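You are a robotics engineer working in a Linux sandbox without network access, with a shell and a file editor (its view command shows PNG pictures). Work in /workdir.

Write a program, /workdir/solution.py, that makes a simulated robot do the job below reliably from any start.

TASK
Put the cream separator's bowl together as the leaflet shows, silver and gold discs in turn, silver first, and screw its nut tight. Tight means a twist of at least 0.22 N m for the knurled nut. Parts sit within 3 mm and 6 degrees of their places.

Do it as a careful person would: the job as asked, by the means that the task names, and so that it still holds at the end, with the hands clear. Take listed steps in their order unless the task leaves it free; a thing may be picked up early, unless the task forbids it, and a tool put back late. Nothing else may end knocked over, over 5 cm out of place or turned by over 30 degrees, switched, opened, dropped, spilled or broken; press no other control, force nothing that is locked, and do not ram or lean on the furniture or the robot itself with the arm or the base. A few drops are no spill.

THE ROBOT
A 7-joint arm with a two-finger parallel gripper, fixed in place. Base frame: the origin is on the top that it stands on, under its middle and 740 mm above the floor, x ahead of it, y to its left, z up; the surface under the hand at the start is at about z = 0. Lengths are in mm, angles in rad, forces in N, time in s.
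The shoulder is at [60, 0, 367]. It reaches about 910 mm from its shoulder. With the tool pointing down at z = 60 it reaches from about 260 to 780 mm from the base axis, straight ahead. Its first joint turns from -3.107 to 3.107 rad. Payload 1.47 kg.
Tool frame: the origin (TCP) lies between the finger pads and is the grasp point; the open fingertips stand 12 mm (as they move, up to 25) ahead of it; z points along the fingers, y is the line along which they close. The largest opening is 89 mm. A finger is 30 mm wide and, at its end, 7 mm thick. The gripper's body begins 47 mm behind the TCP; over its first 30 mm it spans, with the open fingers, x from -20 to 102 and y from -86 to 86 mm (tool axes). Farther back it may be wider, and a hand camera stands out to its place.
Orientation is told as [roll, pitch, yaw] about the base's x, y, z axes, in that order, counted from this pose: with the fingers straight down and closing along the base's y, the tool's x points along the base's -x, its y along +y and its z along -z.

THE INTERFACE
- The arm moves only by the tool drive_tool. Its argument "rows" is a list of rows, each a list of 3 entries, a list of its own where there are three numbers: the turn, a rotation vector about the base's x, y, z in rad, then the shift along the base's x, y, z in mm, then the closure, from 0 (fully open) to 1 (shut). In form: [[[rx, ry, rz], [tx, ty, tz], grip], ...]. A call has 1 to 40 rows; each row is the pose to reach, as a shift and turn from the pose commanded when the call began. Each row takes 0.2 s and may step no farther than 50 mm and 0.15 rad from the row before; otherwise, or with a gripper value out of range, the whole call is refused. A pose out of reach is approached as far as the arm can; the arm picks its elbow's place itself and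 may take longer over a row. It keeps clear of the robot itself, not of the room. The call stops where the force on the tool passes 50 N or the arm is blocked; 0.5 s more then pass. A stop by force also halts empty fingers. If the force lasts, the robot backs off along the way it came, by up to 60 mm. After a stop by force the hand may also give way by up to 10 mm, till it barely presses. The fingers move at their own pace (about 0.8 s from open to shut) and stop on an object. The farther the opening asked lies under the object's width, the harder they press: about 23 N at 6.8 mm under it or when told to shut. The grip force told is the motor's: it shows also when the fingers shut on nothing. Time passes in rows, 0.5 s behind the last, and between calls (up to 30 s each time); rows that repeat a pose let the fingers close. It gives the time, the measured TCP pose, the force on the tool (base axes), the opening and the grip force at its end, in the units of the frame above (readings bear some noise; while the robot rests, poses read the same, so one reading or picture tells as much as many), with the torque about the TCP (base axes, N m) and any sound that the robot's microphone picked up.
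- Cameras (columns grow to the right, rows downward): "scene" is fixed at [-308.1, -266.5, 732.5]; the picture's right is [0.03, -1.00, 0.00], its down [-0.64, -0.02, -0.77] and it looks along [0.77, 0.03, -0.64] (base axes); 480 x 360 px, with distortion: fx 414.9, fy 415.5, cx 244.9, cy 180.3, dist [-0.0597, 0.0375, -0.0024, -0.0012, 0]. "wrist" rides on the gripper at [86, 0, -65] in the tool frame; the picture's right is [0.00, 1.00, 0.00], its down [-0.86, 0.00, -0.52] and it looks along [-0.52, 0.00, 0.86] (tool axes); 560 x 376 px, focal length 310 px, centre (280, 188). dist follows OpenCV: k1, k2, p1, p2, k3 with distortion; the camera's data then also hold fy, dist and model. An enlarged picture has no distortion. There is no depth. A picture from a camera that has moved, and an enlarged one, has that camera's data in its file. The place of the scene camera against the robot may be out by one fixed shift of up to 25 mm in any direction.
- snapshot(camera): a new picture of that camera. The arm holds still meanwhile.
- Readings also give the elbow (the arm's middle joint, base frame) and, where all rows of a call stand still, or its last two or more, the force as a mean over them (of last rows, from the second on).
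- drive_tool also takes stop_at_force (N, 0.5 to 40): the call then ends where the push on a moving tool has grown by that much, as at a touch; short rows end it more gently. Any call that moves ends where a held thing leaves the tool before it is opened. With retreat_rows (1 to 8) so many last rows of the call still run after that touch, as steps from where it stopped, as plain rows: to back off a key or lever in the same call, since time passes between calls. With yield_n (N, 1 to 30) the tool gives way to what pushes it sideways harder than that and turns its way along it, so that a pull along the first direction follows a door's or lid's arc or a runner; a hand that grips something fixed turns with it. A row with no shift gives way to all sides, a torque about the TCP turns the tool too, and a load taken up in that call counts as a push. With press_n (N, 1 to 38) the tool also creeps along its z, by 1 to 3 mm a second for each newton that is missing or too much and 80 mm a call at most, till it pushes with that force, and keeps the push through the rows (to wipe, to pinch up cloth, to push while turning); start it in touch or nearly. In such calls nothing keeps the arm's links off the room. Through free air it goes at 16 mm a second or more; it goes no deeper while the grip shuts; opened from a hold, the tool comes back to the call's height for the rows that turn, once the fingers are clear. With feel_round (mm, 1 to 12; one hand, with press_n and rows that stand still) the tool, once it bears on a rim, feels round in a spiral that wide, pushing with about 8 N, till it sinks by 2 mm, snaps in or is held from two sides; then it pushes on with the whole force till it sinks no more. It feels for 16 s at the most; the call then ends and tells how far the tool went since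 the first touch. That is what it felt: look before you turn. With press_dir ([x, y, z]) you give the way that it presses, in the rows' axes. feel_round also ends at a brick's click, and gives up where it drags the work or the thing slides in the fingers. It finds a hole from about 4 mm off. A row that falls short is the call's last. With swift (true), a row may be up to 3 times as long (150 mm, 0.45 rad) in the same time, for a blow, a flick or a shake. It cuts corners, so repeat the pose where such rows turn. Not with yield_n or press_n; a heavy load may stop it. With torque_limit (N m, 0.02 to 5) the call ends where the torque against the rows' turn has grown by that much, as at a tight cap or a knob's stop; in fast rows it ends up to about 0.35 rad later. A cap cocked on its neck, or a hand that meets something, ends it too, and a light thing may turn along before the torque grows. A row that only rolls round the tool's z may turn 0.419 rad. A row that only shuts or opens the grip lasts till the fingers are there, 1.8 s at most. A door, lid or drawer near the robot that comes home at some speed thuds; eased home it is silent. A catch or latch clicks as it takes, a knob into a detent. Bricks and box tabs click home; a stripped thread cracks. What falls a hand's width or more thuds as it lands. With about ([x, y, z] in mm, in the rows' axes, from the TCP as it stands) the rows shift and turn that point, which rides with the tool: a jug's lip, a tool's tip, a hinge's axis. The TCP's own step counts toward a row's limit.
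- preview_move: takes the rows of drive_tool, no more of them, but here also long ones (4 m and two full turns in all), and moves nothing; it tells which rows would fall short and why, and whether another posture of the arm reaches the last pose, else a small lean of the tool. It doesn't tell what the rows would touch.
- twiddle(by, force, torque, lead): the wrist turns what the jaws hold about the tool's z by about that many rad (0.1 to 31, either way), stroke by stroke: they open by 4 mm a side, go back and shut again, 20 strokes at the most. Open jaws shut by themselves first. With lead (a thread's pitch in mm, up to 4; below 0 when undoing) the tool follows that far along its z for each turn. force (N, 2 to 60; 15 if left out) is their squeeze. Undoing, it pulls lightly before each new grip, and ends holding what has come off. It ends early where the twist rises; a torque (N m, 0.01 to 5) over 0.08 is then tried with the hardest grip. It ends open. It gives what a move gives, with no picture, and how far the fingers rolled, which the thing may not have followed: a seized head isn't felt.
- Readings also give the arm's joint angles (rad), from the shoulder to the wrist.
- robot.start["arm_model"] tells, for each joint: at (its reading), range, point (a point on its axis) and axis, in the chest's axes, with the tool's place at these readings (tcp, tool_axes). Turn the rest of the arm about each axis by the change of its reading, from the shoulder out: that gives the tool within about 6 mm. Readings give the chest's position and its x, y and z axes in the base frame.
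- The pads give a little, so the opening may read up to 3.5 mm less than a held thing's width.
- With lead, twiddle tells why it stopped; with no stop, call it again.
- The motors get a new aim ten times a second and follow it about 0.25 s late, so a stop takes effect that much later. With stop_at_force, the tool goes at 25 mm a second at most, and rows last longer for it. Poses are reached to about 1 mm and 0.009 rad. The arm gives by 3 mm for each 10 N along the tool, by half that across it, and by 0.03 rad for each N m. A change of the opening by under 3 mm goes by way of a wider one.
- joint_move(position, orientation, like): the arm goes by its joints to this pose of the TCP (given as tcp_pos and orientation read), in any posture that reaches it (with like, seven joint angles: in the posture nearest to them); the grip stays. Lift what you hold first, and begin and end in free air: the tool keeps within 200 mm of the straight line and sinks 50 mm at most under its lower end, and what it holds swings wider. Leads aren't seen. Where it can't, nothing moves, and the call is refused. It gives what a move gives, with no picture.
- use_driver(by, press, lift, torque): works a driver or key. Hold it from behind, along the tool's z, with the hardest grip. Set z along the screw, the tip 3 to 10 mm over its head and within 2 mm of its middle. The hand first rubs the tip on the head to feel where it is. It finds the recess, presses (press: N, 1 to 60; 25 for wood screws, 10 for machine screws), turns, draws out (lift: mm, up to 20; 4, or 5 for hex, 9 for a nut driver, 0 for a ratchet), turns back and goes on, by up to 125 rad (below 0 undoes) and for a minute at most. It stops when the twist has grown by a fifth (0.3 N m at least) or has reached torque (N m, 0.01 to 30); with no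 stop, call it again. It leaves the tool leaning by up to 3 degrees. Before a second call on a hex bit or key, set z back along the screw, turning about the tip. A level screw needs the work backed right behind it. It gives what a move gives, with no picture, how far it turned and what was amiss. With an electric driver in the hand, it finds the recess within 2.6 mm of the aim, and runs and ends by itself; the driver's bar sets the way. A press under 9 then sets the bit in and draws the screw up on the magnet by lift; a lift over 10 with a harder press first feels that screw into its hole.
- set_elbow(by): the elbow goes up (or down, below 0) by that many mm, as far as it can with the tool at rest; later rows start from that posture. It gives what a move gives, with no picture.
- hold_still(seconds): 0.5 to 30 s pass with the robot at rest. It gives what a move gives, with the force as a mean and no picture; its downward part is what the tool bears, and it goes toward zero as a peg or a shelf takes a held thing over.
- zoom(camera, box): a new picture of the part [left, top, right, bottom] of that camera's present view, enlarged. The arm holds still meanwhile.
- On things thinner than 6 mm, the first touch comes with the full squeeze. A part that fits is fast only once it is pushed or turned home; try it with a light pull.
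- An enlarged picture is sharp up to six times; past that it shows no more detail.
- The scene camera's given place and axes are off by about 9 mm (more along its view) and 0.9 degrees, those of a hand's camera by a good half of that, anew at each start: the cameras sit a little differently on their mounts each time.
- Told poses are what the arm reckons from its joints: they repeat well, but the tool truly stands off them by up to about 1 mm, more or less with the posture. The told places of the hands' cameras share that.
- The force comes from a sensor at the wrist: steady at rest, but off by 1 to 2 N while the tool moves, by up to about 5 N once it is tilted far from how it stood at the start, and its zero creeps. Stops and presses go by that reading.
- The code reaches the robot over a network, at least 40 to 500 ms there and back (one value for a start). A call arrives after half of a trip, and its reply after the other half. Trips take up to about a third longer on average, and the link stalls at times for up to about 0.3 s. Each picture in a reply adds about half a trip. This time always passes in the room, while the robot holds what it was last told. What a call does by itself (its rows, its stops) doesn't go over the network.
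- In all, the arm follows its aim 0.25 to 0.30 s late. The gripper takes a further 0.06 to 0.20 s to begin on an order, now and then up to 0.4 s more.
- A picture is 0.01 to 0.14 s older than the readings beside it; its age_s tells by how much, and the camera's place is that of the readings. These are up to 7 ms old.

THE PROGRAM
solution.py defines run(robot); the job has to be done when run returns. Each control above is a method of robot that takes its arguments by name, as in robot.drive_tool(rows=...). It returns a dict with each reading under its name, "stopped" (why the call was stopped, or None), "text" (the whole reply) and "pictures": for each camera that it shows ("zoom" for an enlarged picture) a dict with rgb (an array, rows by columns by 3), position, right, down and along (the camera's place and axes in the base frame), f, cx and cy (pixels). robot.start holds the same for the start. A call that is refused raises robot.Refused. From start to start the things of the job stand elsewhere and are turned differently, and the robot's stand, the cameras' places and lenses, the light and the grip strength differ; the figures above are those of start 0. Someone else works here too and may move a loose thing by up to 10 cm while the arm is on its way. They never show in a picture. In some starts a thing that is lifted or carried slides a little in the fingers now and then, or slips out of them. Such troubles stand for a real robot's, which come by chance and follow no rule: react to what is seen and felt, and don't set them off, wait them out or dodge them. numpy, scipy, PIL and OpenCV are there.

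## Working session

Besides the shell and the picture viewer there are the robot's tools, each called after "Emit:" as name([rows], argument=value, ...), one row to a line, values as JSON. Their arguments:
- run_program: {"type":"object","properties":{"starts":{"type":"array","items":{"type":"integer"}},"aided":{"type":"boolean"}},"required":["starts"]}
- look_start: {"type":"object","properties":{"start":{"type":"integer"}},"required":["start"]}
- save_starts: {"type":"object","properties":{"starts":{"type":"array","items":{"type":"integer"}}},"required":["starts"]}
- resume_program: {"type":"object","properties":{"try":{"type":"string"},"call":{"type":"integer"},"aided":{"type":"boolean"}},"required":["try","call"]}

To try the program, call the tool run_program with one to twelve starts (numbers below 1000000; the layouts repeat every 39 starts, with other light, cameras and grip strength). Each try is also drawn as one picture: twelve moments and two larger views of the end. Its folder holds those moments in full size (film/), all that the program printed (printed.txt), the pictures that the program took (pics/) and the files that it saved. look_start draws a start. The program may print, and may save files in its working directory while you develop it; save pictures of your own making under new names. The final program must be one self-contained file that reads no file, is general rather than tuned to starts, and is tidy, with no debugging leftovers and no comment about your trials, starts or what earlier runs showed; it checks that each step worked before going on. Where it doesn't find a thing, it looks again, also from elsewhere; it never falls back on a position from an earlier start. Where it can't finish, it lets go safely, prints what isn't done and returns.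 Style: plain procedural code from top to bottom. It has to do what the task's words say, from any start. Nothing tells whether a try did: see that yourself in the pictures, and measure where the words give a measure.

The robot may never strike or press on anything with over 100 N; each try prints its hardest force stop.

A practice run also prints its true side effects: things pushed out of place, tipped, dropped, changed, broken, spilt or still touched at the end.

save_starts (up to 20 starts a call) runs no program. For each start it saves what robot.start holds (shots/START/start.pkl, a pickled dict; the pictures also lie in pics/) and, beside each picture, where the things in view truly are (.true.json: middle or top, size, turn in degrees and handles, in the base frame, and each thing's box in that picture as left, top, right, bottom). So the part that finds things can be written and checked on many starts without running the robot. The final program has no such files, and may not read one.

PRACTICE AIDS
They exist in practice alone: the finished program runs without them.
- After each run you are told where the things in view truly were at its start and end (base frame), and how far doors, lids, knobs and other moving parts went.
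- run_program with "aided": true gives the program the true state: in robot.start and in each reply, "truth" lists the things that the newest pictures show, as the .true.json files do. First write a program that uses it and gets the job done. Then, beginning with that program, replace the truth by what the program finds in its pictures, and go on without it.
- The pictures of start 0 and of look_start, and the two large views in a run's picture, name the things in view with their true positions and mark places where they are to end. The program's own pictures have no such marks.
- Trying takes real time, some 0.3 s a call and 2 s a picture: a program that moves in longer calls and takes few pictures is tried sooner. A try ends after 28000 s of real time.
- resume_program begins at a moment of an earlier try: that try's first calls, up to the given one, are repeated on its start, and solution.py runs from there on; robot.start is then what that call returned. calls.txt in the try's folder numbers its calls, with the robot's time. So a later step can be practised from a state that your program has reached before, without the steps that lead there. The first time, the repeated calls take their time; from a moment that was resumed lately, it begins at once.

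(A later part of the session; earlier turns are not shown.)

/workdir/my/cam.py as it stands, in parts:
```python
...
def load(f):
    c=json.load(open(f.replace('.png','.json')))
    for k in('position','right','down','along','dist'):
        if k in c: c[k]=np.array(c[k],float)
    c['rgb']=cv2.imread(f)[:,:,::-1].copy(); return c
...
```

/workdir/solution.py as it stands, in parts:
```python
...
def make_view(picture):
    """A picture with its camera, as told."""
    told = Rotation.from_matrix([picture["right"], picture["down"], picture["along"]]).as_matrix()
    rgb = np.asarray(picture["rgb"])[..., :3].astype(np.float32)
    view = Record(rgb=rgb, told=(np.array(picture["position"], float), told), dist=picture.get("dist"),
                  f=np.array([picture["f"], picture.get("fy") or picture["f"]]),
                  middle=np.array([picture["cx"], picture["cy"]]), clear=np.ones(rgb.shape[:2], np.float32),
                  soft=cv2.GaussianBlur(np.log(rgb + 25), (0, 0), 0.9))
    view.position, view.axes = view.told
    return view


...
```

Emit:
run_program(starts=[2036,2037,2038,2039,2040,2041,2042,2043,2044,2045,2046,2047])

```text
start 2036: the program ran to its end; ended at 705 s after 302 calls; force stops 0; side effects: none; picture: runs/039_start2036/film.png
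truly, at the start (base frame, mm): silver disc middle [319.0, -51.0, 32.0], turned -48.0 degrees; gold disc middle [225.0, -73.0, 32.0], turned -48.0 degrees; silver disc middle [285.0, -141.0, 32.0], turned -48.0 degrees; gold disc middle [352.0, 39.0, 32.0], turned -48.0 degrees; silver disc middle [472.0, -95.0, 32.0], turned -48.0 degrees; gold disc middle [259.0, 17.0, 32.0], turned -48.0 degrees; silver disc middle [345.0, -208.0, 32.0], turned -48.0 degrees; gold disc middle [378.0, -118.0, 32.0], turned -48.0 degrees; silver disc middle [438.0, -185.0, 32.0], turned -48.0 degrees; gold disc middle [412.0, -28.0, 32.0], turned -48.0 degrees; sealing ring middle [733.0, -114.0, 14.0], turned -52.0 degrees; distributor middle [711.0, -396.0, 31.0], turned -72.0 degrees; necked disc middle [839.0, -200.0, 17.0], turned -103.0 degrees; bowl hood middle [654.0, -194.0, 41.0], turned -154.0 degrees; knurled nut middle [584.0, -35.0, 7.0], turned -79.0 degrees; drying board middle [348.0, -84.0, 22.0], turned -48.0 degrees
truly, at the end (base frame, mm): sealing ring middle [587.0, -276.0, 35.0], turned -95.0 degrees; bowl hood middle [587.0, -275.0, 77.0], turned -164.0 degrees; knurled nut middle [587.0, -276.0, 125.0], turned -96.0 degrees; ring rest middle [732.0, -115.0, 6.0], turned -52.0 degrees; drying board middle [348.0, -84.0, 22.0], turned -48.0 degrees; separator leaflet middle [732.0, 118.0, 133.0], turned -45.0 degrees
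The bowl is together and its nut is tight.

start 2037: the program ran to its end; ended at 647 s after 308 calls; force stops 0; side effects: none; picture: runs/039_start2037/film.png
truly, at the start (base frame, mm): silver disc middle [286.0, 73.0, 32.0], turned -38.0 degrees; gold disc middle [199.0, 33.0, 32.0], turned -38.0 degrees; silver disc middle [270.0, -22.0, 32.0], turned -38.0 degrees; gold disc middle [303.0, 167.0, 32.0], turned -38.0 degrees; silver disc middle [445.0, 57.0, 32.0], turned -38.0 degrees; gold disc middle [215.0, 128.0, 32.0], turned -38.0 degrees; silver disc middle [341.0, -77.0, 32.0], turned -38.0 degrees; gold disc middle [358.0, 17.0, 32.0], turned -38.0 degrees; silver disc middle [429.0, -38.0, 32.0], turned -38.0 degrees; gold disc middle [374.0, 112.0, 32.0], turned -38.0 degrees; sealing ring middle [647.0, -18.0, 14.0], turned -45.0 degrees; distributor middle [704.0, -92.0, 31.0], turned -44.0 degrees; necked disc middle [787.0, -250.0, 17.0], turned 156.0 degrees; bowl hood middle [599.0, -125.0, 41.0], turned -44.0 degrees; knurled nut middle [669.0, -274.0, 7.0], turned 13.0 degrees; separator leaflet middle [685.0, 162.0, 133.0], turned -45.0 degrees
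truly, at the end (base frame, mm): sealing ring middle [516.0, -206.0, 35.0], turned -73.0 degrees; bowl hood middle [516.0, -206.0, 77.0], turned -55.0 degrees; knurled nut middle [516.0, -205.0, 125.0], turned 24.0 degrees; ring rest middle [646.0, -17.0, 6.0], turned -45.0 degrees; drying board middle [322.0, 45.0, 22.0], turned -38.0 degrees; separator leaflet middle [685.0, 162.0, 133.0], turned -45.0 degrees
The bowl is together and its nut is tight.

start 2038: the program ran to its end; ended at 718 s after 349 calls; force stops 0; side effects: none; picture: runs/039_start2038/film.png
truly, at the start (base frame, mm): silver disc middle [591.0, 294.0, 32.0], turned -129.0 degrees; gold disc middle [553.0, 382.0, 32.0], turned -129.0 degrees; silver disc middle [497.0, 311.0, 32.0], turned -129.0 degrees; gold disc middle [686.0, 276.0, 32.0], turned -129.0 degrees; silver disc middle [573.0, 135.0, 32.0], turned -129.0 degrees; gold disc middle [647.0, 364.0, 32.0], turned -129.0 degrees; silver disc middle [441.0, 241.0, 32.0], turned -129.0 degrees; gold disc middle [535.0, 223.0, 32.0], turned -129.0 degrees; silver disc middle [479.0, 153.0, 32.0], turned -129.0 degrees; gold disc middle [630.0, 205.0, 32.0], turned -129.0 degrees; sealing ring middle [513.0, -46.0, 14.0], turned -135.0 degrees; distributor middle [428.0, -101.0, 31.0], turned -138.0 degrees; necked disc middle [310.0, -205.0, 17.0], turned -110.0 degrees; bowl hood middle [431.0, 36.0, 41.0], turned -156.0 degrees; knurled nut middle [343.0, -43.0, 7.0], turned 2.0 degrees; separator leaflet middle [692.0, -84.0, 133.0], turned -135.0 degrees
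truly, at the end (base frame, mm): sealing ring middle [325.0, 85.0, 35.0], turned -95.0 degrees; bowl hood middle [326.0, 84.0, 77.0], turned -122.0 degrees; knurled nut middle [325.0, 85.0, 125.0], turned -84.0 degrees; ring rest middle [512.0, -46.0, 6.0], turned -135.0 degrees; drying board middle [563.0, 258.0, 22.0], turned -129.0 degrees; separator leaflet middle [692.0, -84.0, 133.0], turned -135.0 degrees
The hood was not gripped; looking again.
The nut has slipped out of the fingers; looking for it.
The bowl is together and its nut is tight.

start 2039: the program ran to its end; ended at 705 s after 301 calls; force stops 0; side effects: none; picture: runs/039_start2039/film.png
truly, at the start (base frame, mm): silver disc middle [242.0, 669.0, 32.0], turned -99.0 degrees; gold disc middle [165.0, 727.0, 32.0], turned -99.0 degrees; silver disc middle [150.0, 638.0, 32.0], turned -99.0 degrees; gold disc middle [333.0, 700.0, 32.0], turned -99.0 degrees; silver disc middle [304.0, 522.0, 32.0], turned -99.0 degrees; gold disc middle [256.0, 758.0, 32.0], turned -99.0 degrees; silver disc middle [136.0, 549.0, 32.0], turned -99.0 degrees; gold disc middle [227.0, 580.0, 32.0], turned -99.0 degrees; silver disc middle [212.0, 491.0, 32.0], turned -99.0 degrees; gold disc middle [318.0, 611.0, 32.0], turned -99.0 degrees; sealing ring middle [445.0, 380.0, 14.0], turned -90.0 degrees; distributor middle [444.0, 259.0, 31.0], turned -89.0 degrees; necked disc middle [369.0, 152.0, 17.0], turned -65.0 degrees; bowl hood middle [326.0, 309.0, 41.0], turned 20.0 degrees; knurled nut middle [446.0, 536.0, 7.0], turned 42.0 degrees; ring rest middle [445.0, 380.0, 6.0], turned -90.0 degrees
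truly, at the end (base frame, mm): sealing ring middle [221.0, 340.0, 35.0], turned -39.0 degrees; bowl hood middle [220.0, 340.0, 77.0], turned 47.0 degrees; knurled nut middle [220.0, 340.0, 125.0], turned 43.0 degrees; ring rest middle [445.0, 380.0, 6.0], turned -90.0 degrees; drying board middle [234.0, 624.0, 22.0], turned -99.0 degrees
The bowl is together and its nut is tight.

start 2040: the program ran to its end; ended at 618 s after 300 calls; force stops 0; side effects: none; picture: runs/039_start2040/film.png
truly, at the start (base frame, mm): silver disc middle [559.0, 495.0, 32.0], turned -123.0 degrees; gold disc middle [513.0, 579.0, 32.0], turned -123.0 degrees; silver disc middle [463.0, 504.0, 32.0], turned -123.0 degrees; gold disc middle [655.0, 486.0, 32.0], turned -123.0 degrees; silver disc middle [556.0, 335.0, 32.0], turned -123.0 degrees; gold disc middle [608.0, 570.0, 32.0], turned -123.0 degrees; silver disc middle [414.0, 428.0, 32.0], turned -123.0 degrees; gold disc middle [510.0, 420.0, 32.0], turned -123.0 degrees; silver disc middle [460.0, 344.0, 32.0], turned -123.0 degrees; gold disc middle [606.0, 411.0, 32.0], turned -123.0 degrees; sealing ring middle [512.0, 99.0, 14.0], turned -135.0 degrees; distributor middle [383.0, -13.0, 31.0], turned -104.0 degrees; necked disc middle [291.0, 107.0, 17.0], turned -123.0 degrees; bowl hood middle [422.0, 149.0, 41.0], turned 135.0 degrees; knurled nut middle [697.0, 309.0, 7.0], turned -163.0 degrees; drying board middle [534.0, 457.0, 22.0], turned -123.0 degrees
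truly, at the end (base frame, mm): sealing ring middle [325.0, 226.0, 35.0], turned -79.0 degrees; bowl hood middle [325.0, 227.0, 77.0], turned 163.0 degrees; knurled nut middle [325.0, 226.0, 125.0], turned -149.0 degrees; ring rest middle [513.0, 98.0, 6.0], turned -135.0 degrees; drying board middle [534.0, 457.0, 22.0], turned -123.0 degrees; separator leaflet middle [710.0, 62.0, 133.0], turned -135.0 degrees
The bowl is together and its nut is tight.

start 2041: the program ran to its end; ended at 661 s after 304 calls; force stops 0; side effects: none; picture: runs/039_start2041/film.png
truly, at the start (base frame, mm): silver disc middle [273.0, 597.0, 32.0], turned -110.0 degrees; gold disc middle [209.0, 668.0, 32.0], turned -110.0 degrees; silver disc middle [178.0, 583.0, 32.0], turned -110.0 degrees; gold disc middle [368.0, 610.0, 32.0], turned -110.0 degrees; silver disc middle [307.0, 441.0, 32.0], turned -110.0 degrees; gold disc middle [304.0, 681.0, 32.0], turned -110.0 degrees; silver disc middle [147.0, 499.0, 32.0], turned -110.0 degrees; gold disc middle [243.0, 512.0, 32.0], turned -110.0 degrees; silver disc middle [212.0, 427.0, 32.0], turned -110.0 degrees; gold disc middle [338.0, 525.0, 32.0], turned -110.0 degrees; sealing ring middle [431.0, 277.0, 14.0], turned -93.0 degrees; distributor middle [342.0, 152.0, 31.0], turned -122.0 degrees; necked disc middle [391.0, -5.0, 17.0], turned 41.0 degrees; bowl hood middle [324.0, 278.0, 41.0], turned -93.0 degrees; knurled nut middle [469.0, 543.0, 7.0], turned 88.0 degrees; ring rest middle [431.0, 277.0, 6.0], turned -93.0 degrees
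truly, at the end (base frame, mm): sealing ring middle [221.0, 240.0, 35.0], turned -63.0 degrees; bowl hood middle [219.0, 240.0, 77.0], turned -94.0 degrees; knurled nut middle [220.0, 240.0, 125.0], turned 89.0 degrees; ring rest middle [433.0, 277.0, 6.0], turned -93.0 degrees; separator leaflet middle [599.0, 380.0, 133.0], turned -90.0 degrees; drying board middle [258.0, 554.0, 22.0], turned -110.0 degrees
The bowl is together and its nut is tight.

start 2042: the program ran to its end; ended at 642 s after 323 calls; force stops 0; side effects: none; picture: runs/039_start2042/film.png
truly, at the start (base frame, mm): silver disc middle [594.0, 412.0, 32.0], turned -130.0 degrees; gold disc middle [557.0, 501.0, 32.0], turned -130.0 degrees; silver disc middle [500.0, 432.0, 32.0], turned -130.0 degrees; gold disc middle [688.0, 393.0, 32.0], turned -130.0 degrees; silver disc middle [574.0, 254.0, 32.0], turned -130.0 degrees; gold disc middle [651.0, 482.0, 32.0], turned -130.0 degrees; silver disc middle [442.0, 362.0, 32.0], turned -130.0 degrees; gold disc middle [537.0, 343.0, 32.0], turned -130.0 degrees; silver disc middle [479.0, 273.0, 32.0], turned -130.0 degrees; gold disc middle [631.0, 323.0, 32.0], turned -130.0 degrees; sealing ring middle [474.0, -46.0, 14.0], turned -132.0 degrees; distributor middle [279.0, -25.0, 31.0], turned 53.0 degrees; necked disc middle [301.0, 90.0, 17.0], turned -58.0 degrees; bowl hood middle [508.0, 88.0, 41.0], turned -133.0 degrees; knurled nut middle [436.0, -165.0, 7.0], turned 37.0 degrees; ring rest middle [474.0, -46.0, 6.0], turned -132.0 degrees
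truly, at the end (base frame, mm): sealing ring middle [395.0, 155.0, 35.0], turned -91.0 degrees; bowl hood middle [397.0, 155.0, 77.0], turned -129.0 degrees; knurled nut middle [396.0, 156.0, 125.0], turned 98.0 degrees; ring rest middle [474.0, -46.0, 6.0], turned -132.0 degrees; drying board middle [565.0, 377.0, 22.0], turned -130.0 degrees; separator leaflet middle [763.0, -13.0, 133.0], turned -135.0 degrees
The distributor was not gripped; looking again.
The bowl is together and its nut is tight.

start 2043: the program ran to its end; ended at 608 s after 308 calls; force stops 0; side effects: none; picture: runs/039_start2043/film.png
truly, at the start (base frame, mm): silver disc middle [169.0, 695.0, 32.0], turned -80.0 degrees; gold disc middle [78.0, 725.0, 32.0], turned -80.0 degrees; silver disc middle [93.0, 636.0, 32.0], turned -80.0 degrees; gold disc middle [245.0, 754.0, 32.0], turned -80.0 degrees; silver disc middle [276.0, 577.0, 32.0], turned -80.0 degrees; gold disc middle [154.0, 784.0, 32.0], turned -80.0 degrees; silver disc middle [109.0, 548.0, 32.0], turned -80.0 degrees; gold disc middle [185.0, 607.0, 32.0], turned -80.0 degrees; silver disc middle [200.0, 518.0, 32.0], turned -80.0 degrees; gold disc middle [261.0, 666.0, 32.0], turned -80.0 degrees; sealing ring middle [445.0, 380.0, 14.0], turned -90.0 degrees; distributor middle [328.0, 185.0, 31.0], turned -109.0 degrees; necked disc middle [334.0, 326.0, 17.0], turned 74.0 degrees; bowl hood middle [279.0, 45.0, 41.0], turned -29.0 degrees; knurled nut middle [225.0, 153.0, 7.0], turned 55.0 degrees; ring rest middle [445.0, 380.0, 6.0], turned -90.0 degrees
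truly, at the end (base frame, mm): sealing ring middle [221.0, 340.0, 35.0], turned -42.0 degrees; bowl hood middle [220.0, 339.0, 77.0], turned 74.0 degrees; knurled nut middle [220.0, 340.0, 125.0], turned 98.0 degrees; ring rest middle [445.0, 380.0, 6.0], turned -90.0 degrees; drying board middle [177.0, 651.0, 22.0], turned -80.0 degrees; separator leaflet middle [604.0, 463.0, 133.0], turned -91.0 degrees
The bowl is together and its nut is tight.

start 2044: the program ran to its end; ended at 582 s after 301 calls; force stops 0; side effects: none; picture: runs/039_start2044/film.png
truly, at the start (base frame, mm): silver disc middle [199.0, 650.0, 32.0], turned -91.0 degrees; gold disc middle [114.0, 696.0, 32.0], turned -91.0 degrees; silver disc middle [113.0, 606.0, 32.0], turned -91.0 degrees; gold disc middle [284.0, 694.0, 32.0], turned -91.0 degrees; silver disc middle [282.0, 514.0, 32.0], turned -91.0 degrees; gold disc middle [200.0, 740.0, 32.0], turned -91.0 degrees; silver disc middle [112.0, 516.0, 32.0], turned -91.0 degrees; gold disc middle [198.0, 560.0, 32.0], turned -91.0 degrees; silver disc middle [197.0, 470.0, 32.0], turned -91.0 degrees; gold disc middle [283.0, 604.0, 32.0], turned -91.0 degrees; sealing ring middle [445.0, 380.0, 14.0], turned -90.0 degrees; distributor middle [255.0, 132.0, 31.0], turned 138.0 degrees; necked disc middle [338.0, 244.0, 17.0], turned 62.0 degrees; bowl hood middle [332.0, 344.0, 41.0], turned -90.0 degrees; knurled nut middle [454.0, 268.0, 7.0], turned -153.0 degrees
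truly, at the end (base frame, mm): sealing ring middle [220.0, 340.0, 35.0], turned -43.0 degrees; bowl hood middle [221.0, 340.0, 77.0], turned -86.0 degrees; knurled nut middle [220.0, 340.0, 125.0], turned -125.0 degrees; ring rest middle [446.0, 380.0, 6.0], turned -90.0 degrees; drying board middle [198.0, 605.0, 22.0], turned -91.0 degrees; separator leaflet middle [603.0, 475.0, 133.0], turned -90.0 degrees
The bowl is together and its nut is tight.

start 2045: the program ran to its end; ended at 1003 s after 430 calls; force stops 0; side effects: none; picture: runs/039_start2045/film.png
truly, at the start (base frame, mm): silver disc middle [261.0, 184.0, 32.0], turned -13.0 degrees; gold disc middle [199.0, 111.0, 32.0], turned -13.0 degrees; silver disc middle [286.0, 91.0, 32.0], turned -13.0 degrees; gold disc middle [236.0, 277.0, 32.0], turned -13.0 degrees; silver disc middle [412.0, 237.0, 32.0], turned -13.0 degrees; gold disc middle [174.0, 204.0, 32.0], turned -13.0 degrees; silver disc middle [374.0, 71.0, 32.0], turned -13.0 degrees; gold disc middle [349.0, 164.0, 32.0], turned -13.0 degrees; silver disc middle [437.0, 144.0, 32.0], turned -13.0 degrees; gold disc middle [324.0, 257.0, 32.0], turned -13.0 degrees; sealing ring middle [562.0, 389.0, 14.0], turned 2.0 degrees; distributor middle [841.0, 220.0, 31.0], turned 157.0 degrees; necked disc middle [731.0, 148.0, 17.0], turned 174.0 degrees; bowl hood middle [563.0, 260.0, 41.0], turned -8.0 degrees; knurled nut middle [657.0, 316.0, 7.0], turned 113.0 degrees; drying board middle [305.0, 174.0, 22.0], turned -13.0 degrees
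truly, at the end (base frame, mm): sealing ring middle [609.0, 170.0, 35.0], turned -29.0 degrees; bowl hood middle [610.0, 171.0, 77.0], turned -12.0 degrees; knurled nut middle [610.0, 170.0, 125.0], turned 110.0 degrees; ring rest middle [562.0, 389.0, 6.0], turned 2.0 degrees; drying board middle [305.0, 174.0, 22.0], turned -13.0 degrees; separator leaflet middle [470.0, 549.0, 133.0], turned 0.0 degrees
The silver disc has slipped out of the fingers; looking for it.
The gold disc has slipped out of the fingers; looking for it.
The hood has slipped out of the fingers; looking for it.
The bowl is together and its nut is tight.

start 2046: the program ran to its end; ended at 667 s after 308 calls; force stops 0; side effects: none; picture: runs/039_start2046/film.png
truly, at the start (base frame, mm): silver disc middle [191.0, 695.0, 32.0], turned -75.0 degrees; gold disc middle [97.0, 716.0, 32.0], turned -75.0 degrees; silver disc middle [120.0, 629.0, 32.0], turned -75.0 degrees; gold disc middle [261.0, 761.0, 32.0], turned -75.0 degrees; silver disc middle [308.0, 588.0, 32.0], turned -75.0 degrees; gold disc middle [167.0, 782.0, 32.0], turned -75.0 degrees; silver disc middle [144.0, 543.0, 32.0], turned -75.0 degrees; gold disc middle [214.0, 609.0, 32.0], turned -75.0 degrees; silver disc middle [238.0, 522.0, 32.0], turned -75.0 degrees; gold disc middle [284.0, 674.0, 32.0], turned -75.0 degrees; sealing ring middle [445.0, 380.0, 14.0], turned -90.0 degrees; distributor middle [279.0, 208.0, 31.0], turned 131.0 degrees; necked disc middle [431.0, 85.0, 17.0], turned 162.0 degrees; bowl hood middle [324.0, 316.0, 41.0], turned -116.0 degrees; knurled nut middle [436.0, 475.0, 7.0], turned 18.0 degrees; ring rest middle [445.0, 380.0, 6.0], turned -90.0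 degrees
truly, at the end (base frame, mm): sealing ring middle [220.0, 339.0, 35.0], turned -39.0 degrees; bowl hood middle [221.0, 340.0, 77.0], turned -111.0 degrees; knurled nut middle [220.0, 340.0, 125.0], turned 28.0 degrees; ring rest middle [445.0, 380.0, 6.0], turned -90.0 degrees; drying board middle [202.0, 652.0, 22.0], turned -75.0 degrees; separator leaflet middle [599.0, 480.0, 133.0], turned -90.0 degrees
The bowl is together and its nut is tight.

start 2047: the program ran to its end; ended at 692 s after 300 calls; force stops 0; side effects: none; picture: runs/039_start2047/film.png
truly, at the start (base frame, mm): silver disc middle [405.0, 616.0, 32.0], turned -149.0 degrees; gold disc middle [401.0, 712.0, 32.0], turned -149.0 degrees; silver disc middle [323.0, 666.0, 32.0], turned -149.0 degrees; gold disc middle [487.0, 566.0, 32.0], turned -149.0 degrees; silver disc middle [332.0, 474.0, 32.0], turned -149.0 degrees; gold disc middle [483.0, 662.0, 32.0], turned -149.0 degrees; silver disc middle [246.0, 620.0, 32.0], turned -149.0 degrees; gold disc middle [328.0, 570.0, 32.0], turned -149.0 degrees; silver disc middle [250.0, 524.0, 32.0], turned -149.0 degrees; gold disc middle [410.0, 520.0, 32.0], turned -149.0 degrees; sealing ring middle [411.0, 287.0, 14.0], turned -139.0 degrees; distributor middle [276.0, 102.0, 31.0], turned -59.0 degrees; necked disc middle [110.0, 280.0, 17.0], turned -70.0 degrees; bowl hood middle [280.0, 323.0, 41.0], turned -140.0 degrees; knurled nut middle [178.0, 179.0, 7.0], turned 39.0 degrees; separator leaflet middle [574.0, 212.0, 133.0], turned -135.0 degrees
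truly, at the end (base frame, mm): sealing ring middle [184.0, 368.0, 35.0], turned -67.0 degrees; bowl hood middle [183.0, 368.0, 77.0], turned -114.0 degrees; knurled nut middle [184.0, 368.0, 125.0], turned 103.0 degrees; ring rest middle [411.0, 287.0, 6.0], turned -138.0 degrees; drying board middle [367.0, 593.0, 22.0], turned -149.0 degrees; separator leaflet middle [574.0, 212.0, 133.0], turned -135.0 degrees
The bowl is together and its nut is tight.
```

```bash
cd /workdir/runs/039_start2045; python - <<'E'
import glob,cv2,numpy as np,json
ims=[]
for f in sorted(glob.glob('pics/*zoom.png')):
    j=json.load(open(f[:-4]+'.json')); j=j.get('camera',j)
    p,r,d,a=(np.array(j[k],float) for k in('position','right','down','along'))
    v=np.array([610,170,70.])-p
    im=cv2.imread(f); u=np.array([v@r,v@d])/(v@a)*j['f']+[j['cx'],j['cy']]
    if np.abs(u-[im.shape[1]/2,im.shape[0]/2]).max()<110 and v@a<330:
        h=int(48*j['f']/(v@a)); c=cv2.getRectSubPix(im,(2*h,2*h),tuple(map(float,u))); c=cv2.resize(c,(130,130)); c=(255*(c/255)**.75).astype(np.uint8)
        cv2.putText(c,f[5:8],(2,12),0,.45,(0,255,255),1); ims.append(c)
while len(ims)%9: ims.append(0*ims[0])
cv2.imwrite('/workdir/my/m1.png',np.vstack([np.hstack(ims[k:k+9]) for k in range(0,len(ims),9)])); print(len(ims))
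E
cd /workdir/my; python - <<'E'
import pickle,re
for r in ('033_start1011','036_start2035'):
    log=pickle.load(open(f'/workdir/runs/{r}/log.pkl','rb'))
    t=[x for x in log if x[0]=='twiddle'][-1][2]; print(r,t['stopped'],'|',t['moment'],t['fingers rolled'])
E
cmp /workdir/solution.py /workdir/runs/039_start2045/solution.py && echo same file
```

```text
36
033_start1011 the twist at the wrist rose to the torque asked for | [0.07, 0.06, -0.01] 6.545
036_start2035 the twist at the wrist rose to the torque asked for | [0.04, 0.01, 0.02] 7.697
same file
```

View /workdir/my/m1.png

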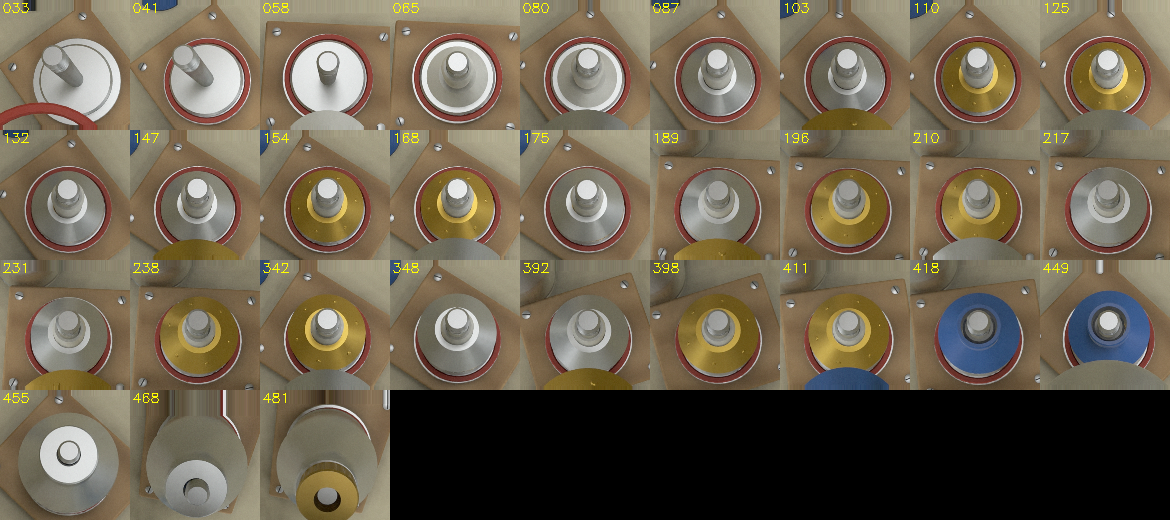

